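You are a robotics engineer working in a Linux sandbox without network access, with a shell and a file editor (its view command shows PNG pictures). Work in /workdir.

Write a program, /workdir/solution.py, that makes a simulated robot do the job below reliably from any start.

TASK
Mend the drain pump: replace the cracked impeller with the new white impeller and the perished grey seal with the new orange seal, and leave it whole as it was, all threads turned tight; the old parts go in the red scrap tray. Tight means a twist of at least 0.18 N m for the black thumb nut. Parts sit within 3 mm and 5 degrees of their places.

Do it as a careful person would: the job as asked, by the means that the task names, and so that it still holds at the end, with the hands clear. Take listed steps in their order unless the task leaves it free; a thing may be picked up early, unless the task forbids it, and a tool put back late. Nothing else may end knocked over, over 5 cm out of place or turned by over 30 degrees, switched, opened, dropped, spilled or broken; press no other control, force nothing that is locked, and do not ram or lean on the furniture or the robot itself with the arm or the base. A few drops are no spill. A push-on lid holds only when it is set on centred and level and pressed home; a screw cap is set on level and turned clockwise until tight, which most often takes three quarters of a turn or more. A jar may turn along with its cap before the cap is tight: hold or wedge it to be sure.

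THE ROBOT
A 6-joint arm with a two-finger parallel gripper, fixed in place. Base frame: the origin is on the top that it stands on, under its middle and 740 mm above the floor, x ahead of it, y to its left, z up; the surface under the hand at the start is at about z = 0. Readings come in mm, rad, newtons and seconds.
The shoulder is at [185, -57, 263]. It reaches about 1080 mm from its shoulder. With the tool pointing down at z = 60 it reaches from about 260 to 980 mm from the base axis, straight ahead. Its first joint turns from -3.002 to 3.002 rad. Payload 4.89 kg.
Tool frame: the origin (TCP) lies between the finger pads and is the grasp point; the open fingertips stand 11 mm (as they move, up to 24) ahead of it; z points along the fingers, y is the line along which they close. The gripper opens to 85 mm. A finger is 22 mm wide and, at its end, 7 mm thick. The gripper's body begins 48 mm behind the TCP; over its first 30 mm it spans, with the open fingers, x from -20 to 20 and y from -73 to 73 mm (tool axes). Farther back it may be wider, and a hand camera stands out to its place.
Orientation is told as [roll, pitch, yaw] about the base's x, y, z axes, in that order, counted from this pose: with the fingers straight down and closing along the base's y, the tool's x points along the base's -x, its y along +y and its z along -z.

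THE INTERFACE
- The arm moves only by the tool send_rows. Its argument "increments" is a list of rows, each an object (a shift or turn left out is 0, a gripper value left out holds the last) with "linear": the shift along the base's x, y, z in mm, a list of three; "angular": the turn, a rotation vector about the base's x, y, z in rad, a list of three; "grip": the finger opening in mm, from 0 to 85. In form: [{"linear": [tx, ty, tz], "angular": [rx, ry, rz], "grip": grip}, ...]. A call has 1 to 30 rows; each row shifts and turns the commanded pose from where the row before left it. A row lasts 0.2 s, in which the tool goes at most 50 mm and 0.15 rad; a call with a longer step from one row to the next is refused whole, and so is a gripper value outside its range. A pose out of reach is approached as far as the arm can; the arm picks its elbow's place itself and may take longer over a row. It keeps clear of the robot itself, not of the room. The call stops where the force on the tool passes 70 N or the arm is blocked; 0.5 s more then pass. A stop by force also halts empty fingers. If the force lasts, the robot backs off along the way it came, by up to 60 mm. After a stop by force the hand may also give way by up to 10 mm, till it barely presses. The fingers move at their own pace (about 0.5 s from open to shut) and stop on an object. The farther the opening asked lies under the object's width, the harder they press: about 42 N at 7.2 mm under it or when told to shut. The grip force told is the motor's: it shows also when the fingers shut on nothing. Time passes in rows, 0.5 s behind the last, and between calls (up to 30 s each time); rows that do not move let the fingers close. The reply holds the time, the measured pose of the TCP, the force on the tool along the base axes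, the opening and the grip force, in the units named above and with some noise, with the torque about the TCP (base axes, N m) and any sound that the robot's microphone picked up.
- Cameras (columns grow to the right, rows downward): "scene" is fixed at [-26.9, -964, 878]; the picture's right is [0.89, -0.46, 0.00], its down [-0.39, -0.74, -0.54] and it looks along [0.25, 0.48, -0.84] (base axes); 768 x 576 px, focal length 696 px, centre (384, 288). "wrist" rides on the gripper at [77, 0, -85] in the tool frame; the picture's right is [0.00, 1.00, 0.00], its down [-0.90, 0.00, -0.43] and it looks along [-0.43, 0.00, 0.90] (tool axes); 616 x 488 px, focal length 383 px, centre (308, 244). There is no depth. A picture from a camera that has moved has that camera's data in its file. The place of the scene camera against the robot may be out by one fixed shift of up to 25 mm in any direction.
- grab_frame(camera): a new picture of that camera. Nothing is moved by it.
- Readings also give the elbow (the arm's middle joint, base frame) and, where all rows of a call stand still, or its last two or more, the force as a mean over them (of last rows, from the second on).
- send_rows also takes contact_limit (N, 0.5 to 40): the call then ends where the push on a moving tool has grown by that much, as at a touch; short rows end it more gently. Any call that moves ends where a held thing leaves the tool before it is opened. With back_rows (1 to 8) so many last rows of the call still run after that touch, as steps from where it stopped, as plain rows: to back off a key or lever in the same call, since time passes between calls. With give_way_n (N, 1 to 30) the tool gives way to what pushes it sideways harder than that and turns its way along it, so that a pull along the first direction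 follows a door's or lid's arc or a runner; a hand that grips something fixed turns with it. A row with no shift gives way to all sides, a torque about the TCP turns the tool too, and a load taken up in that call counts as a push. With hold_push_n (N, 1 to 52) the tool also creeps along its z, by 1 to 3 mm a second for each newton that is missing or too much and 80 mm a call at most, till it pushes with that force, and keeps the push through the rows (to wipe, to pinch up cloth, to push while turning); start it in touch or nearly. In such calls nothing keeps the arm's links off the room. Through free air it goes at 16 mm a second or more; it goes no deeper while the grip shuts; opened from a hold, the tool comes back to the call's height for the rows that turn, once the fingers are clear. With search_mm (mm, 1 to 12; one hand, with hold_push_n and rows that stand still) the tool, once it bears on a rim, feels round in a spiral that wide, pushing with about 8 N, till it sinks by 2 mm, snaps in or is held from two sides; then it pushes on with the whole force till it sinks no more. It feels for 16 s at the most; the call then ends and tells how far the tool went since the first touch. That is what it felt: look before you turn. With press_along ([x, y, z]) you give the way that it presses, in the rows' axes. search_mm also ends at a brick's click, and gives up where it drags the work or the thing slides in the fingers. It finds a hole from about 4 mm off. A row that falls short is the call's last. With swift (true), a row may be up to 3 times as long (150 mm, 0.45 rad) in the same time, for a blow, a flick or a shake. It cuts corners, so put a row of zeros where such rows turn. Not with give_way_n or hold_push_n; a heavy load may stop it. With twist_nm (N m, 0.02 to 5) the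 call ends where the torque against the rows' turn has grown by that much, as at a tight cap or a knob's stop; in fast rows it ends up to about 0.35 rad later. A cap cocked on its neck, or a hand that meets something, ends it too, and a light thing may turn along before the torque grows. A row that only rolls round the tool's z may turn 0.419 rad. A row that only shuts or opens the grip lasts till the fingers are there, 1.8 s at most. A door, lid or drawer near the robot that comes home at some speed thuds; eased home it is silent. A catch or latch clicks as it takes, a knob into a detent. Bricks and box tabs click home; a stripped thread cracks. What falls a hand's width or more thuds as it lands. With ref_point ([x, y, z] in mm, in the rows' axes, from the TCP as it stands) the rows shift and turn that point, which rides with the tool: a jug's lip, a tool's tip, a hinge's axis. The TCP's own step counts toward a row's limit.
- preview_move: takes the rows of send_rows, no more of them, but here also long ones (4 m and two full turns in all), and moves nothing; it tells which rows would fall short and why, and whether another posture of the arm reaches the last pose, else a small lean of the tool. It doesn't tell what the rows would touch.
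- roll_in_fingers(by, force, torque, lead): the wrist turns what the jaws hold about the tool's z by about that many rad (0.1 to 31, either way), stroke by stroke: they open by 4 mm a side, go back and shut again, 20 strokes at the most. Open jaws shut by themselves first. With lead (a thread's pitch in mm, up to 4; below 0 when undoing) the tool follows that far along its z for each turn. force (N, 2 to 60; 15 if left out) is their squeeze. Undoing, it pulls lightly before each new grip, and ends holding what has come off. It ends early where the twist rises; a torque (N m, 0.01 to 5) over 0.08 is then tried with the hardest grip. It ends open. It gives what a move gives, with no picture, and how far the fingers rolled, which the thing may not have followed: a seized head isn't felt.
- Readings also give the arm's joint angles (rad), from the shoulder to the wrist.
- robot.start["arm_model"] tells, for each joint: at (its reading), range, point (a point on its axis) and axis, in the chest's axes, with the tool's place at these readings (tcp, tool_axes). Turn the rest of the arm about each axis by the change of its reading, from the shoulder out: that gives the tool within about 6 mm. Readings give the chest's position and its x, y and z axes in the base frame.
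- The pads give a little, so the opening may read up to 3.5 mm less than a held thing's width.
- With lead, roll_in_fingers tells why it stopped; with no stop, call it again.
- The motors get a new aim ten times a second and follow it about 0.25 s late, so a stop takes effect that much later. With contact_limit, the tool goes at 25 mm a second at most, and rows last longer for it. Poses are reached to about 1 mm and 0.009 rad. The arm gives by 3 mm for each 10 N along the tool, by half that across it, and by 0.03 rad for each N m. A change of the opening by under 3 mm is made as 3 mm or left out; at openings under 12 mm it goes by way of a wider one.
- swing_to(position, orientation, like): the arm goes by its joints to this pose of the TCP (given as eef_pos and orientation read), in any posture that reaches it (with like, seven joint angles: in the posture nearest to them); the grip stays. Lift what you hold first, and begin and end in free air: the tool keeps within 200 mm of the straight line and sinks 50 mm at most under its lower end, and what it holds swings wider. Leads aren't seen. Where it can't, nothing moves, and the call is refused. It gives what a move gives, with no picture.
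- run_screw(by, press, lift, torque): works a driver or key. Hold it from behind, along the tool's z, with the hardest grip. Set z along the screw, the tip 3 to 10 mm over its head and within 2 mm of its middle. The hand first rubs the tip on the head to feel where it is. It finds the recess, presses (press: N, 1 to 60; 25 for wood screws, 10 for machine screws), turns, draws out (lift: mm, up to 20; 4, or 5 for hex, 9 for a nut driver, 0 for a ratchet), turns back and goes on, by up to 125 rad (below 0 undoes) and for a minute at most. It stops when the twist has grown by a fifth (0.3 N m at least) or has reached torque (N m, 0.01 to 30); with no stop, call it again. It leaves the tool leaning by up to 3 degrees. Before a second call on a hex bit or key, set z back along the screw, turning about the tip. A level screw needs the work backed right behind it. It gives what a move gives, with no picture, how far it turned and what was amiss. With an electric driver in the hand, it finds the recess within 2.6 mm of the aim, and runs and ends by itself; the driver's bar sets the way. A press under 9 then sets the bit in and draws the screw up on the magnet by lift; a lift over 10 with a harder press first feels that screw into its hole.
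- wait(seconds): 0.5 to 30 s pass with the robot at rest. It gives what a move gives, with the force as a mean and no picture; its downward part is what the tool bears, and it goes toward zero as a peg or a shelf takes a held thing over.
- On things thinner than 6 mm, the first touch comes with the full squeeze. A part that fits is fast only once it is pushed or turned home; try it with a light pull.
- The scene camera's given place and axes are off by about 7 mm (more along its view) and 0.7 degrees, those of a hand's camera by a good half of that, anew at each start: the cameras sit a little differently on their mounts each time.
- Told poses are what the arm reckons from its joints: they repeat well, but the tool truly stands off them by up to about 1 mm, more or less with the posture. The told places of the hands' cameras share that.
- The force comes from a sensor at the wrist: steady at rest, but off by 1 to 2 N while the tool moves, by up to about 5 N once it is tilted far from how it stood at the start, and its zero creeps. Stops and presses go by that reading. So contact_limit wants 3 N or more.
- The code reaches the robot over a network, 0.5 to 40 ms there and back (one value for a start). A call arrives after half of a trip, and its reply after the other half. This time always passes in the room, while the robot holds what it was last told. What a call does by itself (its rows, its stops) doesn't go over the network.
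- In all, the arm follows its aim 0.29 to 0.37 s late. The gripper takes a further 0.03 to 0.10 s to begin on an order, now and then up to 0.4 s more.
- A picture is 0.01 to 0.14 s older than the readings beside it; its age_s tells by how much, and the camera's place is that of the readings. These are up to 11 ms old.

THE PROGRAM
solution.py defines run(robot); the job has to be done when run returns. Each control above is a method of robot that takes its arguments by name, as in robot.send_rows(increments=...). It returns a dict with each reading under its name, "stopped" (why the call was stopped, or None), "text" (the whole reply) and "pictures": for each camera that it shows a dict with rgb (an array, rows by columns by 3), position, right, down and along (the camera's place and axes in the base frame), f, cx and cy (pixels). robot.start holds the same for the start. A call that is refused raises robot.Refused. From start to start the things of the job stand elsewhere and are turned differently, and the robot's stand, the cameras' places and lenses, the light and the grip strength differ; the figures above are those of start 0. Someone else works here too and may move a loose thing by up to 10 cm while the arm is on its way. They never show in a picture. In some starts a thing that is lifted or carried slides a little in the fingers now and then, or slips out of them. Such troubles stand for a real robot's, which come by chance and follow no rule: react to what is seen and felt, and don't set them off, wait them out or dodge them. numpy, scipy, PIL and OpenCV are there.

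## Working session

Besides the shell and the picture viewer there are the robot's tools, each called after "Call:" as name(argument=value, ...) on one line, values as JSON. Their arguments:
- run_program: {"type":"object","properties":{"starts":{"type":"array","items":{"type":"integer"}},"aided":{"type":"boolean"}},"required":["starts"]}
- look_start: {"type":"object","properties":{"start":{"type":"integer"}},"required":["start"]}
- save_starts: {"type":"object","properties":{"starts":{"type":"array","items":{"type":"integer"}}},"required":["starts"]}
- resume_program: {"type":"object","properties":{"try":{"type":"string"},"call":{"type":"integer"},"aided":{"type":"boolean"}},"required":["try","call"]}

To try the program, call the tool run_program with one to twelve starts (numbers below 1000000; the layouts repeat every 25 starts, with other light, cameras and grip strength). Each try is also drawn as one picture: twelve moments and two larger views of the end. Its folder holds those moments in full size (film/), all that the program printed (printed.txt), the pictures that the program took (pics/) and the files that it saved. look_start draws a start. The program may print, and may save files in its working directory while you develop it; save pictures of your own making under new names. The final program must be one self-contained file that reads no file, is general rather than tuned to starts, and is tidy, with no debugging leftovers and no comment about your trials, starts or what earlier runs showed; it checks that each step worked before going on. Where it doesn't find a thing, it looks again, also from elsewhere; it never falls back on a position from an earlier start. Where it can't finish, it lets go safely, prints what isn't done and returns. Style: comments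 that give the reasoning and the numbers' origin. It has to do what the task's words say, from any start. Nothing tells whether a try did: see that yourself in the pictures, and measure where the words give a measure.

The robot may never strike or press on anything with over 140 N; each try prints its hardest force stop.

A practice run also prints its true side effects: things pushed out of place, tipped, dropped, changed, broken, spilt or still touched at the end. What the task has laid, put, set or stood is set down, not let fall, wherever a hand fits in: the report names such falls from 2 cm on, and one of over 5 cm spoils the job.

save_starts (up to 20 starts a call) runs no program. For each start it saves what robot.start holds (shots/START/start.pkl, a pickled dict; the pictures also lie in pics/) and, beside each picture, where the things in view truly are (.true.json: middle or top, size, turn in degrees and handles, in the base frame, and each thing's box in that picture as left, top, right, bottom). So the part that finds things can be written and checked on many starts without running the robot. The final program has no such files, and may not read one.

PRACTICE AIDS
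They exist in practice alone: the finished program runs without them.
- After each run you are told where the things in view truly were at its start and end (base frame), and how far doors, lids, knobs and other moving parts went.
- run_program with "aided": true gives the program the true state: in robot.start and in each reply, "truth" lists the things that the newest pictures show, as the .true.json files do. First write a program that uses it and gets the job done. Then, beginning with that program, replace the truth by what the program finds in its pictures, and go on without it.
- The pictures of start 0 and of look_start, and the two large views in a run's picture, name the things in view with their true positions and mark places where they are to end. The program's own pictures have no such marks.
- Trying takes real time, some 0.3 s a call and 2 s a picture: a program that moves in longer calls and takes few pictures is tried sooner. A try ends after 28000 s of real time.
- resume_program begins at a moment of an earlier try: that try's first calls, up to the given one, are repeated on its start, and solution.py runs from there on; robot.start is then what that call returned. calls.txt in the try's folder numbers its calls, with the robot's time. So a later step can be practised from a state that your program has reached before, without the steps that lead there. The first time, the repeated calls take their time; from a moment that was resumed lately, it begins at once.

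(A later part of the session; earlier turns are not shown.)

Call:
run_program(starts=[0,14,6,12,4,1], aided=true)

```text
start 0: the program ran to its end; ended at 265 s after 165 calls; force stops 0; side effects: wp chamber is still touched; picture: runs/018_start0/film.png
truly, at the start (base frame, mm): pump motor middle [246.0, -473.0, 70.0], turned -76.0 degrees; new orange seal middle [366.0, -293.0, 15.0], turned -47.0 degrees; grey pump chamber middle [233.0, -476.0, 110.0], turned -76.0 degrees; new white impeller middle [128.0, -357.0, 21.0], turned -79.0 degrees; black thumb nut middle [233.0, -420.0, 126.0], turned -76.0 degrees; black thumb nut middle [259.0, -525.0, 126.0], turned -76.0 degrees; tray top [192.0, -734.0, 13.0], turned -94.0 degrees
truly, at the end (base frame, mm): pump motor middle [246.0, -472.0, 70.0], turned -76.0 degrees; grey pump chamber middle [233.0, -475.0, 258.0], turned -76.0 degrees; new white impeller middle [128.0, -356.0, 21.0], turned -79.0 degrees; black thumb nut middle [270.0, -312.0, 18.0], turned -83.0 degrees; black thumb nut middle [350.0, -377.0, 18.0], turned -145.0 degrees; cracked impeller middle [246.0, -472.0, 100.0], turned -76.0 degrees; perished grey seal middle [246.0, -472.0, 81.0], turned -76.0 degrees; tray top [192.0, -734.0, 13.0], turned -94.0 degrees; pump repair board middle [257.0, -528.0, 5.0], turned -94.0 degrees; drain pump leaflet middle [527.0, -518.0, 133.0], turned -94.0 degrees; red scrap tray middle [192.0, -734.0, 23.0], turned -94.0 degrees
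Not done: there is no place in reach for the chamber
t 265 wall 376 cpu 9 calls 165

start 14: the program ran to its end; ended at 864 s after 569 calls; force stops 0; side effects: none; picture: runs/018_start14/film.png
truly, at the start (base frame, mm): pump motor middle [536.0, -176.0, 70.0], turned -58.0 degrees; new orange seal middle [490.0, -13.0, 15.0], turned -125.0 degrees; grey pump chamber middle [525.0, -183.0, 110.0], turned -58.0 degrees; new white impeller middle [281.0, -46.0, 21.0], turned -113.0 degrees; black thumb nut middle [508.0, -131.0, 126.0], turned -58.0 degrees; black thumb nut middle [565.0, -222.0, 126.0], turned -58.0 degrees; tray top [431.0, -337.0, 13.0], turned 171.0 degrees; red scrap tray middle [431.0, -337.0, 23.0], turned 171.0 degrees
truly, at the end (base frame, mm): pump motor middle [537.0, -177.0, 70.0], turned -58.0 degrees; new orange seal middle [537.0, -178.0, 81.0], turned 152.0 degrees; grey pump chamber middle [526.0, -185.0, 110.0], turned -59.0 degrees; new white impeller middle [537.0, -177.0, 100.0], turned -148.0 degrees; black thumb nut middle [508.0, -131.0, 126.0], turned -178.0 degrees; black thumb nut middle [565.0, -223.0, 126.0], turned 36.0 degrees; cracked impeller middle [469.0, -342.0, 25.0], turned -8.0 degrees; perished grey seal middle [404.0, -333.0, 19.0], turned -7.0 degrees; tray top [431.0, -337.0, 13.0], turned 171.0 degrees; pump repair board middle [508.0, -219.0, 5.0], turned -48.0 degrees; drain pump leaflet middle [702.0, -7.0, 133.0], turned -50.0 degrees; red scrap tray middle [431.0, -337.0, 23.0], turned 171.0 degrees
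t 864 wall 1315 cpu 15 calls 569

start 6: the program ran to its end; ended at 884 s after 577 calls; force stops 0; side effects: none; picture: runs/018_start6/film.png
truly, at the start (base frame, mm): pump motor middle [304.0, -432.0, 70.0], turned -133.0 degrees; new orange seal middle [358.0, -267.0, 15.0], turned 151.0 degrees; grey pump chamber middle [294.0, -423.0, 110.0], turned -133.0 degrees; new white impeller middle [218.0, -256.0, 21.0], turned 110.0 degrees; black thumb nut middle [341.0, -392.0, 126.0], turned -133.0 degrees; black thumb nut middle [267.0, -471.0, 126.0], turned -133.0 degrees; tray top [270.0, -693.0, 13.0], turned -91.0 degrees; red scrap tray middle [270.0, -693.0, 23.0], turned -91.0 degrees; pump repair board middle [322.0, -483.0, 5.0], turned -91.0 degrees
truly, at the end (base frame, mm): pump motor middle [304.0, -432.0, 70.0], turned -133.0 degrees; new orange seal middle [304.0, -432.0, 81.0], turned 79.0 degrees; grey pump chamber middle [294.0, -423.0, 110.0], turned -133.0 degrees; new white impeller middle [304.0, -432.0, 100.0], turned 138.0 degrees; black thumb nut middle [340.0, -392.0, 126.0], turned 135.0 degrees; black thumb nut middle [267.0, -471.0, 126.0], turned 73.0 degrees; cracked impeller middle [270.0, -732.0, 25.0], turned -91.0 degrees; perished grey seal middle [270.0, -665.0, 19.0], turned -92.0 degrees; tray top [270.0, -693.0, 13.0], turned -91.0 degrees; pump repair board middle [322.0, -484.0, 5.0], turned -91.0 degrees; red scrap tray middle [270.0, -693.0, 23.0], turned -91.0 degrees; drain pump leaflet middle [595.0, -440.0, 133.0], turned -91.0 degrees
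t 884 wall 1384 cpu 14 calls 577

start 12: the program ran to its end; ended at 854 s after 549 calls; force stops 0; side effects: none; picture: runs/018_start12/film.png
truly, at the start (base frame, mm): pump motor middle [260.0, -481.0, 70.0], turned 105.0 degrees; new orange seal middle [129.0, -652.0, 15.0], turned -85.0 degrees; grey pump chamber middle [273.0, -477.0, 110.0], turned 105.0 degrees; new white impeller middle [380.0, -464.0, 21.0], turned 71.0 degrees; black thumb nut middle [273.0, -533.0, 126.0], turned 105.0 degrees; black thumb nut middle [246.0, -429.0, 126.0], turned 105.0 degrees; cracked impeller middle [260.0, -481.0, 100.0], turned 105.0 degrees; tray top [302.0, -238.0, 13.0], turned 89.0 degrees; pump repair board middle [250.0, -448.0, 5.0], turned 89.0 degrees; red scrap tray middle [302.0, -238.0, 23.0], turned 89.0 degrees; drain pump leaflet middle [-24.0, -467.0, 133.0], turned 89.0 degrees
truly, at the end (base frame, mm): pump motor middle [260.0, -480.0, 70.0], turned 104.0 degrees; new orange seal middle [260.0, -480.0, 81.0], turned -41.0 degrees; grey pump chamber middle [273.0, -476.0, 110.0], turned 104.0 degrees; new white impeller middle [260.0, -480.0, 100.0], turned -166.0 degrees; black thumb nut middle [273.0, -532.0, 126.0], turned 13.0 degrees; black thumb nut middle [247.0, -427.0, 126.0], turned 39.0 degrees; cracked impeller middle [301.0, -277.0, 25.0], turned 89.0 degrees; perished grey seal middle [303.0, -212.0, 19.0], turned 86.0 degrees; tray top [302.0, -238.0, 13.0], turned 89.0 degrees; pump repair board middle [250.0, -448.0, 5.0], turned 89.0 degrees; drain pump leaflet middle [-24.0, -467.0, 133.0], turned 89.0 degrees; red scrap tray middle [302.0, -238.0, 23.0], turned 89.0 degrees
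t 854 wall 1356 cpu 14 calls 549

start 4: the program ran to its end; ended at 815 s after 576 calls; force stops 0; side effects: none; picture: runs/018_start4/film.png
truly, at the start (base frame, mm): pump motor middle [224.0, 478.0, 70.0], turned 110.0 degrees; new orange seal middle [212.0, 278.0, 15.0], turned 69.0 degrees; grey pump chamber middle [237.0, 482.0, 110.0], turned 110.0 degrees; new white impeller middle [309.0, 310.0, 21.0], turned -157.0 degrees; black thumb nut middle [243.0, 427.0, 126.0], turned 110.0 degrees; black thumb nut middle [205.0, 528.0, 126.0], turned 110.0 degrees; tray top [285.0, 676.0, 13.0], turned 95.0 degrees
truly, at the end (base frame, mm): pump motor middle [223.0, 478.0, 70.0], turned 111.0 degrees; grey pump chamber middle [235.0, 483.0, 110.0], turned 111.0 degrees; new white impeller middle [223.0, 478.0, 100.0], turned -160.0 degrees; black thumb nut middle [242.0, 427.0, 126.0], turned 161.0 degrees; black thumb nut middle [204.0, 528.0, 126.0], turned 82.0 degrees; cracked impeller middle [289.0, 637.0, 25.0], turned 95.0 degrees; perished grey seal middle [281.0, 705.0, 19.0], turned 93.0 degrees; tray top [285.0, 676.0, 13.0], turned 95.0 degrees; pump repair board middle [255.0, 462.0, 5.0], turned 95.0 degrees; drain pump leaflet middle [-33.0, 460.0, 133.0], turned 95.0 degrees; red scrap tray middle [285.0, 676.0, 23.0], turned 95.0 degrees
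t 815 wall 1261 cpu 14 calls 576

start 1: the program ran to its end; ended at 259 s after 166 calls; force stops 0; side effects: wp chamber is still touched; picture: runs/018_start1/film.png
truly, at the start (base frame, mm): pump motor middle [267.0, -441.0, 70.0], turned -72.0 degrees; new orange seal middle [396.0, -329.0, 15.0], turned 28.0 degrees; grey pump chamber middle [254.0, -445.0, 110.0], turned -72.0 degrees; new white impeller middle [286.0, -195.0, 21.0], turned 70.0 degrees; black thumb nut middle [250.0, -390.0, 126.0], turned -72.0 degrees; black thumb nut middle [284.0, -492.0, 126.0], turned -72.0 degrees; tray top [298.0, -694.0, 13.0], turned -85.0 degrees; drain pump leaflet middle [593.0, -406.0, 133.0], turned -85.0 degrees; pump repair board middle [329.0, -481.0, 5.0], turned -85.0 degrees
truly, at the end (base frame, mm): pump motor middle [267.0, -441.0, 70.0], turned -72.0 degrees; new orange seal middle [396.0, -329.0, 15.0], turned 28.0 degrees; grey pump chamber middle [254.0, -446.0, 257.0], turned -72.0 degrees; new white impeller middle [286.0, -195.0, 21.0], turned 70.0 degrees; black thumb nut middle [399.0, -425.0, 18.0], turned -143.0 degrees; black thumb nut middle [138.0, -466.0, 9.0], turned 5.0 degrees; cracked impeller middle [267.0, -441.0, 100.0], turned -72.0 degrees; perished grey seal middle [267.0, -441.0, 81.0], turned -72.0 degrees; tray top [298.0, -694.0, 13.0], turned -85.0 degrees; pump repair board middle [329.0, -481.0, 5.0], turned -85.0 degrees; red scrap tray middle [298.0, -694.0, 23.0], turned -85.0 degrees; drain pump leaflet middle [593.0, -406.0, 133.0], turned -85.0 degrees
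Not done: there is no place in reach for the chamber
t 259 wall 352 cpu 8 calls 166
```

```bash
cd /workdir; tail -32 runs/018_start0/log.txt | cut -c1-230; echo; tail -22 runs/018_start1/log.txt | cut -c1-230
```

```text
 150  259.9 w 365    . 3r [245.5, -470.9, 152.7] [0.0, 0.0, -2.899] F[0.2, -0.3, 0.1] Tz0.02 g44.8/0 j1.44  {'contact_limit': 5.0} 
 150  259.9 w 365   < lower False
 151  261.1 w 367   . 2r [245.7, -470.9, 152.9] [0.003, 0.002, -2.899] F[0.16, -0.34, -0.05] Tz0.00 g30.7/42 j1.44   
 151  261.1 w 367       TRUTH grey pump chamber [([233.0, -475.0, 110.0], -76.0, 0)]
 151  261.1 w 367   > take chamber <245.6 -471.9 75.0 y-1.327 l0.000>
 151  261.1 w 367    > record chamber hand
 152  261.1 w 368    . picture wrist
 152  261.1 w 368    > check_load View
 152  261.1 w 368     = fit (View) Shape <-0.5 -0.0 77.9 y-1.572 l0.004> (1, 0.50, 0, 0, 0, 0.03) -> (<-0.7 -0.2 77.9 y-1.575 l0.004>, 0.93)
 152  261.1 w 368  > draw_off chamber
 152  261.1 w 368   > feel 177.90 40 2.50
 153  263.9 w 373    . 10r [245.7, -470.9, 177.5] [0.002, 0.002, -2.899] F[0.2, -0.5, -1.5] Tz-0.01 g30.7/42 j1.44  {'contact_limit': 40} 
 153  263.9 w 373        TRUTH grey pump chamber [([233.0, -475.0, 135.0], -76.0, 0)]
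 153  263.9 w 373   < feel False
 153  263.9 w 373 > park chamber
 153  263.9 w 373  > free_place chamber
 153  263.9 w 373  < free_place <29.9 -467.9 0.0 y-0.000 l0.000>
 153  263.9 w 373  > best (<29.9 -467.3 77.9 y-1.575 l0.004>, <29.6 -467.4 77.9 y-1.052 l0.004>, <29.4 -467.6 77.9 y-0.528 l0.004>, <29.4 -467.9 77.9 y-0.004 l0.004>, <29.5 -468.1 77.9 y0.519 l0.004>, <29.7 -468.3 77.9 y1.043 l0.0
 154  263.9 w 373   . preview row 4 (row 4: the arm would meet the robot's body; short by 7.0 mm and 0.0 rad; no clear posture reaches the last pose from here; it does with the too
 155  263.9 w 374   . preview row 4 (row 4: the arm would meet the robot's body; short by 7.0 mm and 0.0 rad; no clear posture reaches the last pose from here; it does with the too
 156  263.9 w 374   . preview row 4 (row 4: the arm would meet the robot's body; short by 9.0 mm and 0.0 rad; no clear posture reaches the last pose from here; it does with the too
 157  263.9 w 374   . preview row 5 (row 5: the arm would meet the robot's body; short by 6.0 mm and 0.0 rad; no clear posture reaches the last pose from here; it does with the too
 158  263.9 w 374   . preview row 4 (row 4: the arm would meet the robot's body; short by 9.0 mm and 0.0 rad; no clear posture reaches the last pose from here; it does with the too
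 159  263.9 w 374   . preview row 6 (row 6: the arm would meet the robot's body; short by 6.0 mm and 0.0 rad; another posture of the arm reaches the last pose)
 160  263.9 w 374   . preview row 5 (row 5: the arm would meet the robot's body; short by 10.0 mm and 0.0 rad; no clear posture reaches the last pose from here; it does with the to
 161  263.9 w 374   . preview row 6 (row 6: the arm would meet the robot's body; short by 9.0 mm and 0.0 rad; no clear posture reaches the last pose from here; it does with the too
 162  263.9 w 374   . preview row 6 (row 6: the arm would meet the robot's body; short by 9.0 mm and 0.0 rad; no clear posture reaches the last pose from here; it does with the too
 163  263.9 w 374   . preview row 7 (row 7: the arm would meet the robot's body; short by 7.0 mm and 0.0 rad; no clear posture reaches the last pose from here; it does with the too
 164  263.9 w 374   . preview row 8 (row 8: the arm would meet the robot's body; short by 7.0 mm and 0.0 rad; no clear posture reaches the last pose from here; it does with the too
 164  263.9 w 374 ! park Unfinished('there is no place in reach for the chamber')
 165  265.4 w 376 . 4r [245.9, -471.3, 300.6] [0.002, 0.002, -2.899] F[-0.2, -0.3, -1.1] Tz0.01 g30.7/42 j1.44   
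 165  265.4 w 376     TRUTH grey pump chamber [([233.0, -475.0, 258.0], -76.0, 0)]

 153  254.9 w 345   > feel 177.60 40 2.50
 154  257.6 w 349    . 10r [267.4, -441.0, 177.8] [-0.01, -0.001, -2.822] F[-0.7, 0.1, -0.8] Tz-0.03 g30.8/45 j1.42  {'contact_limit': 40} 
 154  257.6 w 349        TRUTH grey pump chamber [([254.0, -446.0, 135.0], -72.0, 0)]
 154  257.6 w 349   < feel False
 154  257.6 w 349 > park chamber
 154  257.6 w 349  > free_place chamber
 154  257.6 w 349  < free_place <82.9 -365.0 0.0 y-0.000 l0.000>
 154  257.6 w 349  > best (<83.0 -364.5 77.6 y-1.566 l0.010>, <82.8 -364.5 77.6 y-1.042 l0.010>, <82.5 -364.6 77.6 y-0.519 l0.010>, <82.4 -364.8 77.6 y0.005 l0.010>, <82.4 -365.1 77.6 y0.528 l0.010>, <82.5 -365.3 77.6 y1.052 l0.01
 155  257.6 w 349   . preview row 2, 3, 4 (row 2: the arm would meet the robot's body; short by 11.0 mm and 0.017 rad; no clear posture reaches the last pose from here; it does wit
 156  257.6 w 349   . preview row 3, 4, 5 (row 3: the arm would meet the robot's body; short by 14.0 mm and 0.105 rad; no clear posture reaches the last pose from here; it does wit
 157  257.6 w 349   . preview row 2, 3, 4 (row 2: the arm would meet the robot's body; short by 11.0 mm and 0.035 rad; no clear posture reaches the last pose from here; it does wit
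 158  257.6 w 349   . preview row 4, 5, 6 (row 4: the arm would meet the robot's body; short by 15.0 mm and 0.14 rad; another posture of the arm reaches the last pose)
 159  257.6 w 349   . preview row 3, 4, 5 (row 3: the arm would meet the robot's body; short by 11.0 mm and 0.07 rad; no clear posture reaches the last pose from here; it does with
 160  257.6 w 350   . preview row 3, 4, 5 (row 3: the arm would meet the robot's body; short by 12.0 mm and 0.105 rad; no clear posture reaches the last pose from here; it does wit
 161  257.6 w 350   . preview row 4, 5, 6 (row 4: the arm would meet the robot's body; short by 12.0 mm and 0.14 rad; no clear posture reaches the last pose from here; it does with
 162  257.6 w 350   . preview row 5, 6, 7 (row 5: the arm would meet the robot's body; short by 13.0 mm and 0.192 rad; no clear posture reaches the last pose from here; it does wit
 163  257.6 w 350   . preview row 6, 7, 8 (row 6: the arm would meet the robot's body; short by 15.0 mm and 0.244 rad; no clear posture reaches the last pose from here; it does wit
 164  257.6 w 350   . preview row 2, 3, 4 (row 2: the arm would meet the robot's body; short by 13.0 mm and 0.017 rad; no clear posture reaches the last pose from here; it does wit
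 165  257.6 w 350   . preview row 2, 3, 4 (row 2: the arm would meet the robot's body; short by 13.0 mm and 0.052 rad; no clear posture reaches the last pose from here; it does wit
 165  257.6 w 350 ! park Unfinished('there is no place in reach for the chamber')
 166  259.4 w 352 . 4r [267.0, -440.9, 299.9] [-0.007, -0.002, -2.822] F[-1.4, -0.1, -0.5] Tz-0.02 g30.8/46 j1.41   
 166  259.4 w 352     TRUTH grey pump chamber [([254.0, -446.0, 257.0], -72.0, 0)]
```

View /workdir/runs/018_start14/film.png

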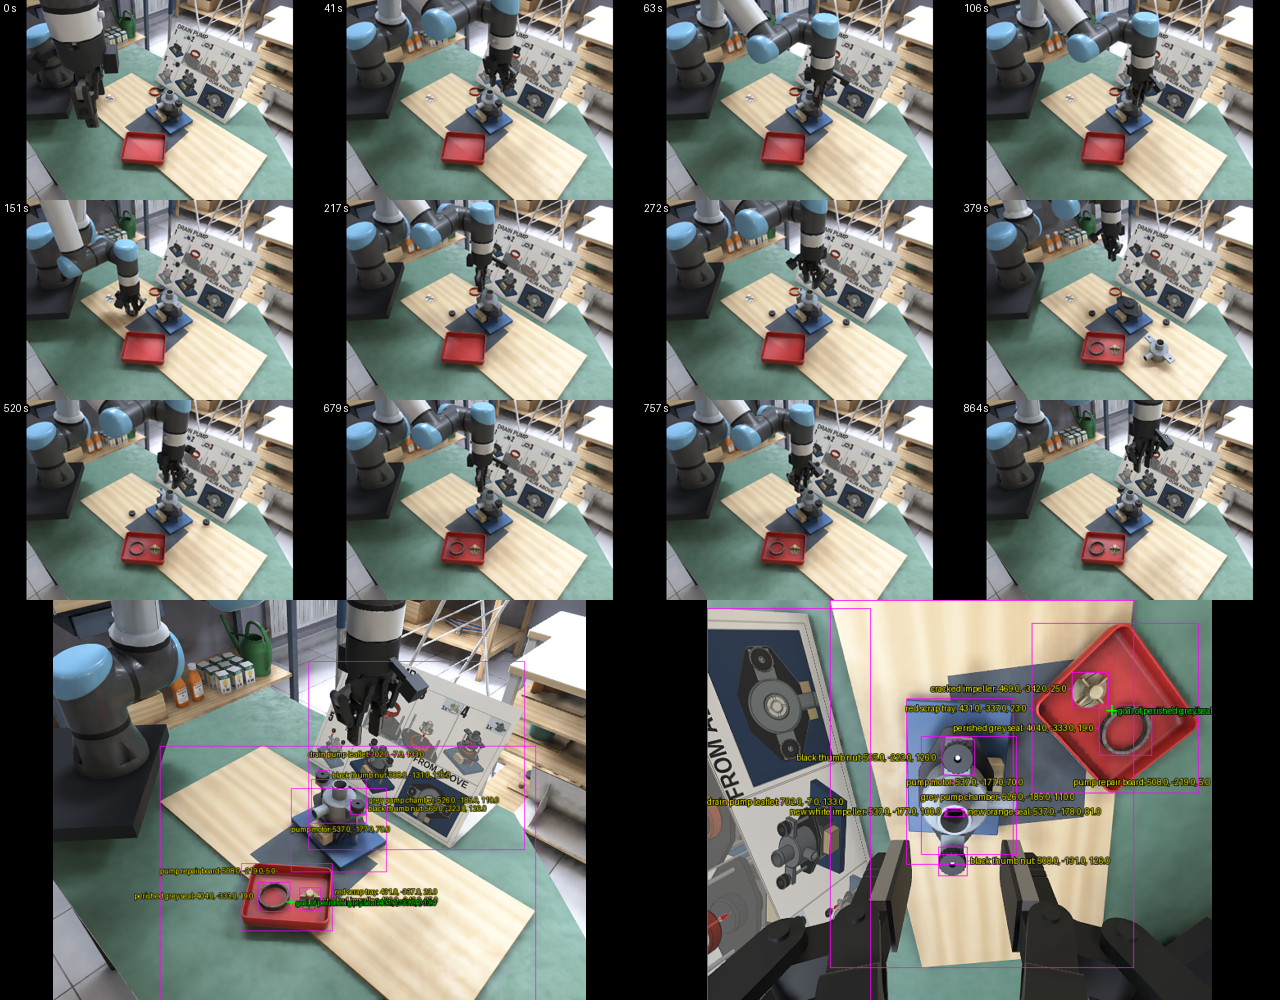

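```bash
cd /workdir; cat > dev/brief.sh <<'E'
#!/bin/bash
# brief.sh log from to : compact view
awk -v a=${2:-0} -v b=${3:-9999} '$1>=a && $1<=b' $1 | sed -E -e 's/^ *([0-9]+) +[0-9.]+ w *[0-9]+ /\1/' -e 's/\(View\) Shape //' -e 's/the force on the tool changed by as much.*/TOUCH/' -e 's/the torque grew.*/TWIST/' -e "s/\{'contact_limit'[^}]*\}//" -e 's/, /,/g' | grep -v -E '> (check_load|follow|record|lower|ease|best|feel)|< (lower False|follow True|line_up)|picture wrist' | cut -c1-${W:-170}
E
chmod +x dev/brief.sh; dev/brief.sh runs/018_start6/log.txt 0 75 | head -120
```

```text
0> calibrate 
0 > find_pump 
1  . picture scene
1      TRUTH pump motor [([304.0,-432.0,70.0],-133.0,0)]
1      TRUTH new orange seal [([358.0,-267.0,15.0],151.0,0)]
1      TRUTH grey pump chamber [([294.0,-423.0,110.0],-133.0,0)]
1      TRUTH new white impeller [([218.0,-256.0,21.0],110.0,0)]
1      TRUTH black thumb nut [([341.0,-392.0,126.0],-133.0,0),([267.0,-471.0,126.0],-133.0,0)]
1      TRUTH tray [([270.0,-693.0,13.0],-91.0,None)]
1      TRUTH red scrap tray [([270.0,-693.0,23.0],-91.0,0)]
1      TRUTH pump repair board [([322.0,-483.0,5.0],-91.0,0)]
2  . 11r [484.3,-439.8,471.6] [0.0,0.445,1.29] F[0.2,0.6,-1.4] Tz0.03 g85.3/0 j-2.22   
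2      TRUTH drain pump leaflet [([595.0,-440.0,133.0],-91.0,0)]
3      TRUTH cracked impeller [([304.0,-432.0,100.0],-133.0,0)]
3  = fit <309.6 -425.6 0.0 y-2.328 l0.000> -> (<309.2 -425.3 0.0 y-2.321 l0.000>,0.82)
3  = fit <368.0 -345.9 0.0 y1.049 l0.000> -> (<368.0 -346.3 0.0 y1.069 l0.000>,0.23)
3  = fit <338.0 -501.6 0.0 y-0.698 l0.000> -> (<337.9 -501.6 0.0 y-0.689 l0.000>,0.14)
3  = fit <256.0 -511.4 0.0 y2.969 l0.000> -> (<259.5 -511.6 0.0 y3.005 l0.000>,0.16)
3  = sightings (View) pump Chart arr -> ((0.82,<309.2 -425.3 0.0 y-2.321 l0.000>),(0.23,<368.0 -346.3 0.0 y1.069 l0.000>),(0.16,<259.5 -511.6 0.0 y3.005 l0.000>),(0.14,<3
4 . 5r [325.1,-397.5,471.0] [-0.001,0.442,1.028] F[1.5,0.8,-1.2] Tz-0.04 g85.3/0 j-2.15   
6 . 13r [338.5,-440.3,471.0] [-0.004,0.449,-0.517] F[1.4,-0.3,-0.6] Tz0.03 g85.3/0 j-0.58   
8 . 13r [292.7,-454.3,471.2] [0.001,0.441,-2.11] F[-0.2,-1.1,-0.7] Tz0.04 g85.3/0 j0.57   
10 . 13r [280.1,-409.6,471.3] [-0.002,0.447,2.615] F[-1.2,0.0,0.1] Tz0.07 g85.3/0 j2.13   
12 . 6r [309.9,-424.7,254.3] [0.01,-0.005,2.618] F[0.7,0.2,-0.4] Tz0.02 g85.3/0 j2.36   
13     TRUTH perished grey seal [([304.0,-432.0,81.0],-133.0,0)]
14 . 13r [308.9,-425.9,215.2] [-0.008,-0.002,-2.119] F[0.2,-0.4,0.0] Tz0.02 g85.3/0 j0.81   
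16 . 13r [308.8,-426.0,214.8] [0.002,0.002,-0.517] F[0.3,-0.1,0.2] Tz0.01 g85.3/0 j-0.80   
18 . 13r [308.4,-425.0,255.0] [0.001,0.002,1.036] F[0.7,0.2,-0.8] Tz0.00 g85.3/0 j-2.35   
19 = fit (View,View,View,View,View,View) Shape <303.8 -431.3 0.0 y-2.313 l0.000> -> (<303.8 -431.6 0.0 y-2.317 l0.000>,0.87)
19 > spot scrap tray (View,View,View,View)
19  = fit <269.4 -691.6 9.0 y1.571 l0.000> -> (<269.6 -692.4 9.0 y1.564 l0.000>,0.71)
19  = fit <271.8 -636.9 9.0 y1.504 l0.000> -> (<272.1 -636.7 9.0 y1.492 l0.000>,0.27)
19  = fit <267.8 -757.1 9.0 y1.571 l0.000> -> (<268.4 -758.3 9.0 y1.543 l0.000>,0.37)
19  = sightings (View,View,View,View) scrap tray Chart arr -> ((0.71,<269.6 -692.4 9.0 y1.564 l0.000>),(0.37,<268.4 -758.3 9.0 y1.543 l0.000>),(0.27,<272.1 -636.7 9.0 y1.
19 < spot True
19 > spot new seal (View,View,View,View)
19  = fit <721.4 -383.6 0.0 y-0.000 l0.000> -> (<720.9 -383.0 0.0 y0.000 l0.000>,0.37)
19  = fit <233.4 -645.2 9.0 y-0.000 l0.000> -> (<232.5 -644.5 9.0 y-0.000 l0.000>,0.30)
19  = fit <724.2 -369.6 0.0 y-0.000 l0.000> -> (<722.2 -368.0 0.0 y-0.000 l0.000>,0.33)
19  = fit <819.8 -425.6 0.0 y-0.000 l0.000> -> (<820.9 -425.9 0.0 y0.000 l0.000>,0.30)
19  = sightings (View,View,View,View) new seal Chart arr -> ((0.37,<720.9 -383.0 0.0 y0.000 l0.000>),(0.33,<722.2 -368.0 0.0 y-0.000 l0.000>),(0.30,<232.5 -644.5 9.0 y-0.
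19 < spot False
19 > search new seal
20  . 3r [308.5,-425.0,330.0] [0.0,0.002,1.036] F[-0.4,-0.3,-0.6] Tz0.01 g85.3/0 j-2.35   
21  . 5r [320.4,-403.0,471.5] [0.004,0.441,1.019] F[1.0,1.4,-0.8] Tz0.03 g85.3/0 j-2.15   
22  > spot new seal (View)
22   = fit <234.2 -644.4 9.0 y-0.000 l0.000> -> (<234.5 -645.8 9.0 y0.000 l0.000>,0.27)
22   = fit <355.8 -267.6 9.0 y-0.000 l0.000> -> (<356.7 -266.4 9.0 y-0.001 l0.000>,0.96)
22   = fit <241.5 -637.9 9.0 y-0.000 l0.000> -> (<238.0 -638.8 9.0 y-0.000 l0.000>,0.33)
22   = fit <807.8 -427.6 0.0 y-0.000 l0.000> -> (<807.8 -427.6 0.0 y-0.000 l0.000>,0.00)
22   = sightings (View) new seal Chart arr -> ((0.96,<356.7 -266.4 9.0 y-0.001 l0.000>),(0.33,<238.0 -638.8 9.0 y-0.000 l0.000>),(0.27,<234.5 -645.8 9.0 y0.000 l0.000>),(
22  < spot True
22 > spot new impeller (View,View,View,View)
22  = fit <217.5 -255.6 9.0 y0.294 l0.000> -> (<217.1 -256.4 9.0 y0.353 l0.000>,0.91)
22  = fit <-54.9 -581.3 0.0 y1.471 l0.000> -> (<-54.3 -581.8 0.0 y1.450 l0.000>,0.00)
22  = fit <259.8 -46.3 0.0 y0.294 l0.000> -> (<260.0 -44.8 0.0 y0.263 l0.000>,0.00)
22  = fit <453.4 -786.2 9.0 y0.588 l0.000> -> (<454.9 -786.7 9.0 y0.484 l0.000>,0.12)
22  = sightings (View,View,View,View) new impeller Chart arr -> ((0.91,<217.1 -256.4 9.0 y0.353 l0.000>),(0.12,<454.9 -786.7 9.0 y0.484 l0.000>),(0.00,<-54.3 -581.8 0.0 y
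22 < spot True
22> unscrew first thumb nut
22 > reach_nut first thumb nut 2.85
22  > line_up pump 38
23   . 30r [279.7,-457.5,258.3] [-0.004,0.092,3.128] F[-0.8,-0.4,0.8] Tz0.03 g38.4/0 j1.72   
24   . 9r [267.7,-470.8,201.6] [0.0,0.003,2.018] F[0.2,-0.3,-0.2] Tz0.01 g38.4/0 j2.85   
25   . 2r [266.7,-471.4,177.1] [-0.002,0.0,2.011] F[0.4,-0.2,-0.1] Tz0.02 g38.4/0 j2.85   
26    = fit <303.8 -431.6 0.0 y-2.317 l0.000> -> (<304.2 -431.4 0.0 y-2.318 l0.000>,0.87)
27   . 6r [266.5,-471.2,155.1] [-0.002,0.0,2.019] F[-0.5,0.1,0.2] Tz0.01 g38.4/0 j2.84   
28   . 2r [268.3,-471.2,149.8] [-0.002,0.0,2.011] F[0.6,-0.1,0.0] Tz0.03 g38.4/0 j2.85   
29   . 2r [267.5,-470.5,147.3] [-0.002,0.0,2.011] F[-0.4,0.0,-0.4] Tz0.02 g38.4/0 j2.85   
29 > regrip first thumb nut 2.85 0.00
30  . 1r [266.9,-471.0,146.2] [0.007,0.004,2.019] F[0.6,-0.2,0.2] Tz0.01 g38.4/0 j2.85   
31  . 1r [268.2,-471.2,147.1] [-0.002,0.0,2.011] F[0.1,0.1,0.1] Tz0.01 g38.4/0 j2.85   
32  . 1r [267.4,-470.4,147.1] [-0.002,0.0,2.02] F[0.3,0.4,0.2] Tz0.02 g38.4/0 j2.85   
33  . 1r [267.7,-471.6,146.9] [0.002,-0.009,2.01] F[0.0,-0.1,0.0] Tz0.00 g38.4/0 j2.85   
34  . 1r [267.8,-471.6,147.1] [0.002,-0.009,2.01] F[0.03,-0.27,0.53] Tz-0.07 g26.9/46 j2.85   
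35 . 14r [267.1,-471.7,147.9] [0.002,0.0,1.424] F[0.6,-0.7,-3.5] Tz0.02 g26.5/46 j-2.84   
35     TRUTH black thumb nut [([267.0,-471.0,127.0],-167.0,0)]
35 > regrip first thumb nut 2.85 0.91
36  . 1r [267.2,-471.5,149.0] [0.002,0.0,1.424] F[0.49,0.15,-0.86] Tz0.00 g35.3/0 j-2.84   
37  . 14r [267.3,-471.2,148.6] [0.002,-0.009,2.02] F[0.9,0.1,-0.4] Tz0.00 g35.3/0 j2.85   
38  . 1r [267.4,-471.6,147.6] [-0.002,0.0,2.011] F[-0.2,0.1,-0.4] Tz0.01 g35.3/0 j2.85   
39  . 1r [268.0,-470.5,148.6] [0.007,0.003,2.011] F[0.1,-0.3,-0.5] Tz0.00 g35.3/0 j2.85   
40  . 1r [267.1,-471.7,147.4] [-0.002,0.0,2.019] F[0.6,-0.3,-0.5] Tz0.00 g35.3/0 j2.84   
41  . 1r [267.8,-470.6,147.5] [-0.002,0.0,2.01] F[0.3,-0.1,0.0] Tz0.00 g35.3/0 j2.85   
42  . 1r [267.1,-470.9,147.6] [0.002,0.002,2.011] F[-1.6,-1.45,-0.2] Tz0.00 g26.5/16 j2.85   
42      TRUTH black thumb nut [([267.0,-471.0,127.0],-168.0,0)]
43 . 14r [267.4,-470.9,148.4] [0.002,0.002,1.431] F[0.8,-0.6,-3.7] Tz0.03 g26.5/17 j-2.85   
43     TRUTH black thumb nut [([267.0,-471.0,128.0],159.0,0)]
43 > regrip first thumb nut 2.85 1.81
44  . 1r [267.4,-471.1,149.5] [0.002,0.002,1.431] F[0.47,-0.33,-0.9] Tz0.00 g35.7/0 j-2.85   
45  . 14r [267.5,-470.7,149.1] [-0.006,0.0,2.01] F[0.5,0.0,0.1] Tz0.03 g35.7/0 j2.85   
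46  . 1r [267.1,-470.9,149.2] [-0.002,0.002,2.016] F[-1.04,-1.17,0.19] Tz-0.02 g26.0/17 j2.85   
47 . 14r [267.3,-470.7,150.1] [0.0,0.001,1.431] F[0.2,0.0,-0.6] Tz0.01 g26.0/17 j-2.85   
47     TRUTH black thumb nut [([267.0,-471.0,129.0],126.0,0)]
47 > regrip first thumb nut 2.85 2.72
48  . 1r [267.1,-470.8,150.9] [0.0,0.001,1.431] F[0.31,0.06,-0.63] Tz-0.02 g35.7/0 j-2.85   
49  . 14r [266.9,-470.7,150.4] [-0.007,0.0,2.018] F[0.5,-0.8,-0.1] Tz0.01 g35.7/0 j2.84   
50  . 1r [267.9,-471.2,150.5] [0.002,0.003,2.009] F[0.5,-0.5,-0.6] Tz0.01 g35.7/0 j2.85   
51  . 1r [267.9,-471.3,149.5] [0.002,0.004,2.02] F[0.3,0.1,-0.3] Tz0.00 g35.7/0 j2.85   
52  . 1r [267.4,-470.4,149.4] [0.005,-0.005,2.009] F[0.8,-0.2,-0.4] Tz0.00 g35.7/0 j2.86   
53  . 1r [267.3,-470.6,149.4] [-0.007,0.0,2.017] F[0.1,0.2,-0.1] Tz-0.01 g35.7/0 j2.84   
54  . 1r [267.1,-470.7,149.5] [-0.005,-0.002,2.018] F[-1.32,0.98,0.05] Tz-0.03 g26.5/17 j2.84   
55 . 14r [267.5,-470.7,150.5] [-0.004,-0.002,1.431] F[-0.3,-0.1,-1.5] Tz-0.03 g26.5/17 j-2.85   
55     TRUTH black thumb nut [([267.0,-471.0,130.0],93.0,0)]
55 > regrip first thumb nut 2.85 3.63
56  . 1r [267.5,-470.9,151.1] [-0.004,-0.002,1.431] F[0.29,0.17,-0.75] Tz0.00 g35.7/0 j-2.85   
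57  . 14r [267.3,-470.8,151.6] [-0.005,0.0,2.012] F[0.2,0.0,-0.6] Tz0.01 g35.7/0 j2.85   
58  . 1r [267.4,-471.0,150.6] [0.002,0.003,2.014] F[0.5,0.0,-0.2] Tz0.00 g35.7/0 j2.85   
59  . 1r [267.4,-471.0,150.7] [0.003,0.003,2.014] F[0.44,0.14,1.43] Tz-0.01 g26.9/16 j2.85   
60 . 14r [267.4,-471.1,151.6] [0.001,-0.002,1.429] F[0.4,-0.1,-0.5] Tz-0.02 g26.9/17 j-2.85   
60     TRUTH black thumb nut [([267.0,-471.0,130.0],60.0,0)]
60 > regrip first thumb nut 2.85 4.54
61  . 1r [267.4,-471.0,151.5] [0.003,-0.002,1.429] F[0.54,-0.19,-0.82] Tz0.00 g34.9/0 j-2.85   
62  . 14r [267.3,-471.0,151.2] [-0.002,-0.003,2.017] F[0.4,0.1,-0.2] Tz0.00 g34.9/0 j2.85   
63  . 1r [268.1,-471.5,152.0] [0.007,0.0,2.018] F[0.5,0.4,-0.5] Tz-0.01 g34.9/0 j2.85   
64  . 1r [267.3,-470.9,152.1] [-0.004,0.003,2.007] F[0.2,0.0,-0.8] Tz0.02 g34.9/0 j2.85   
65  . 1r [267.3,-471.1,150.8] [-0.003,0.004,2.016] F[0.6,0.5,-0.4] Tz0.00 g34.9/0 j2.85   
66  . 1r [267.8,-470.3,151.7] [0.0,-0.005,2.016] F[0.5,-0.1,-0.5] Tz-0.01 g34.9/0 j2.85   
67  . 1r [267.2,-470.8,152.1] [0.003,-0.003,2.016] F[-0.41,-0.09,-0.24] Tz-0.01 g26.9/18 j2.85   
68 . 14r [267.5,-470.7,153.0] [0.003,-0.005,1.435] F[0.2,0.1,-0.8] Tz-0.04 g26.9/17 j-2.85   
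```

```bash
cd /workdir; for s in 6 14 12 4; do echo "== $s"; grep -E "= fit|> (line_up|check_load|search|spot)|^.{18}> |! " runs/018_start$s/log.txt | python3 -c "
import sys,re
out='';ctx=''
for l in sys.stdin:
    b=l[18:]
    if b.startswith('> '): print(out); out=b.strip()[2:28]+': '
    elif 'check_load' in b: ctx='H'
    elif 'line_up' in b: out+=' ['+b.split()[2][:4]+']'
    elif 'search' in b or 'spot' in b or '!' in b: out+=' '+b.strip()[:20]
    elif '= fit' in b:
        out+=' '+ctx+b.strip().split()[-1][:-1].lstrip('0'); ctx=''
print(out)"; done
```

```text
== 6

calibrate:  .82 .23 .14 .16 .87 > spot scrap tray (V .71 .27 .37 > spot new seal (Vie .37 .30 .33 .30 > search new seal > spot new seal (Vie .27 .96 .33 .00 > spot new impeller  .91 .00 .00 .12
unscrew first thumb nut:  [pump] .87 H.80
park first thumb nut:  H.84
unscrew second thumb nut:  [pump] .82 H.87
park second thumb nut:  H.75
lift_off chamber:  [pump] .87 H.90
park chamber:  H.86
lift_off cracked impeller:  [pump] .83 H.85
scrap cracked impeller -38:  [scra] H.77 .96
pull_seal perished seal:  [pump] .86 .78 .78 .45 .50 [pump] .70 .54 .88 .88 .88 H.90
scrap perished seal 28:  [scra] H.92 1.00
pick_up new seal:  [new] .98 H.96
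fit_seal new seal:  [pump] H.98 .83 [pump] .75
pick_up new impeller:  [new] .90 H.85
fit_impeller new impeller:  [pump] H.62 .85 [pump] H.66 .87 [pump] .81
pick_up chamber:  [cham] .91 H.89
fit_chamber chamber:  [pump] H.87 .73
pick_up first thumb nut:  [firs] .87 H.82
screw_on first thumb nut:  [pump] H.85 .91
pick_up second thumb nut:  [seco] .78 H.80
screw_on second thumb nut:  [pump] H.95 .85 [pump] H.95 .84
tighten:  [pump] .85 [pump] .65 .66 [pump] .70 .70 [pump] .68 .67 [pump] .70 .70 [pump] .65 .65 [pump] .69 .69
== 14

calibrate:  .90 .30 .28 .28 .89 > spot scrap tray (V .90 .35 > spot new seal (Vie .43 .92 .39 .28 > spot new impeller  .00 .85 .07 .00
unscrew first thumb nut:  [pump] .89 H.60 .73 .76 .75 .78
park first thumb nut:  H.89
unscrew second thumb nut:  [pump] .87 H.84
park second thumb nut:  H.82
lift_off chamber:  [pump] .86 H.90
park chamber:  H.94
lift_off cracked impeller:  [pump] .84 H.92
scrap cracked impeller -38:  [scra] H.81 .99
pull_seal perished seal:  [pump] .87 .82 .82 .56 .50 [pump] .74 .54 .62 .91 .91 H.91
scrap perished seal 28:  [scra] H.94 .98
pick_up new seal:  [new] .01 .08 > spot new seal (Vie .99 .14 .12 .14 .34 .98 .99 H.92
fit_seal new seal:  [pump] H.96 .88 [pump] .75
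pick_up new impeller:  [new] .91 H.81
fit_impeller new impeller:  [pump] H.88 .86 [pump] .83
pick_up chamber:  [cham] .90 H.95
fit_chamber chamber:  [pump] H.52 .97 .53 .97 .97 .89
pick_up first thumb nut:  [firs] .84 H.85
screw_on first thumb nut:  [pump] H.89 .91
pick_up second thumb nut:  [seco] .84 H.85
screw_on second thumb nut:  [pump] H.82 .89 [pump] H.80 .85
tighten:  [pump] .70 .70 [pump] .73 [pump] .69 .69 [pump] .69 .69 [pump] .66 .66 [pump] .73 [pump] .71
== 12

calibrate:  .89 .22 .16 .21 .85 > spot scrap tray (V .53 .30 > search scrap tray > spot scrap tray (V .58 .30 > spot new seal (Vie .27 .32 .22 .32 > search new seal > spot new seal (Vie .26 .32 .28 .72 > spot new impeller  .89 .18 .35 .23
unscrew first thumb nut:  [pump] .92 H.76
park first thumb nut:  H.73
unscrew second thumb nut:  [pump] .73 H.71
park second thumb nut:  H.69
lift_off chamber:  [pump] .84 H.88
park chamber:  H.83
lift_off cracked impeller:  [pump] .79 H.70
scrap cracked impeller -38:  [scra] H.63 .99
pull_seal perished seal:  [pump] .84 .82 .82 .49 .48 [pump] .64 .63 .52 .89 .89 .89 H.89
scrap perished seal 28:  [scra] H.81 .97
pick_up new seal:  [new] .06 .04 > spot new seal (Vie 1.00 .31 .01 .19 .98 H.94
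fit_seal new seal:  [pump] H.86 .81 [pump] .61 .61
pick_up new impeller:  [new] .87 H.78
fit_impeller new impeller:  [pump] H.77 .82 [pump] H.73 .83 [pump] .76
pick_up chamber:  [cham] .92 H.89
fit_chamber chamber:  [pump] H.92 .75
pick_up first thumb nut:  [firs] .77 H.78
screw_on first thumb nut:  [pump] H.76 .82
pick_up second thumb nut:  [seco] .78 H.76
screw_on second thumb nut:  [pump] H.80 .86
tighten:  [pump] .81 [pump] .78 [pump] .87 [pump] .79 [pump] .87 [pump] .79
== 4

calibrate:  .92 .28 .27 .26 .89 > spot scrap tray (V .80 .41 .47 > spot new seal (Vie .37 .38 .96 .26 > spot new impeller  .82 .16 .00 .59
unscrew first thumb nut:  [pump] .81 H.83
park first thumb nut:  H.75
unscrew second thumb nut:  [pump] .84 H.87
park second thumb nut:  H.84
lift_off chamber:  [pump] .86 H.88
park chamber:  H.92
lift_off cracked impeller:  [pump] .84 H.88
scrap cracked impeller -38:  [scra] H.75 .80
pull_seal perished seal:  [pump] .90 .80 .80 .54 .49 [pump] .73 .54 .51 .94 .95 H.38 .89 .89 .90 .90
scrap perished seal 28:  [scra] H.93 .97
pick_up new seal:  [new] .00 .07 > spot new seal (Vie .98 .29 .18 .22 .90 H.39 .98 .98 .99 .98
fit_seal new seal:  [pump] H.96 .93 H.96 .88 [pump] .70 .70
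pick_up new impeller:  [new] .94 H.87
fit_impeller new impeller:  [pump] H.71 .79 [pump] .70
pick_up chamber:  [cham] .89 H.90
fit_chamber chamber:  [pump] H.90 .85
pick_up first thumb nut:  [firs] .82 H.87
screw_on first thumb nut:  [pump] H.84 .87 [pump] H.84 .87
pick_up second thumb nut:  [seco] .84 H.80
screw_on second thumb nut:  [pump] H.89 .85
tighten:  [pump] .80 [pump] .64 .60 [pump] .72 [pump] .69 .70 [pump] .71 [pump] .70
```

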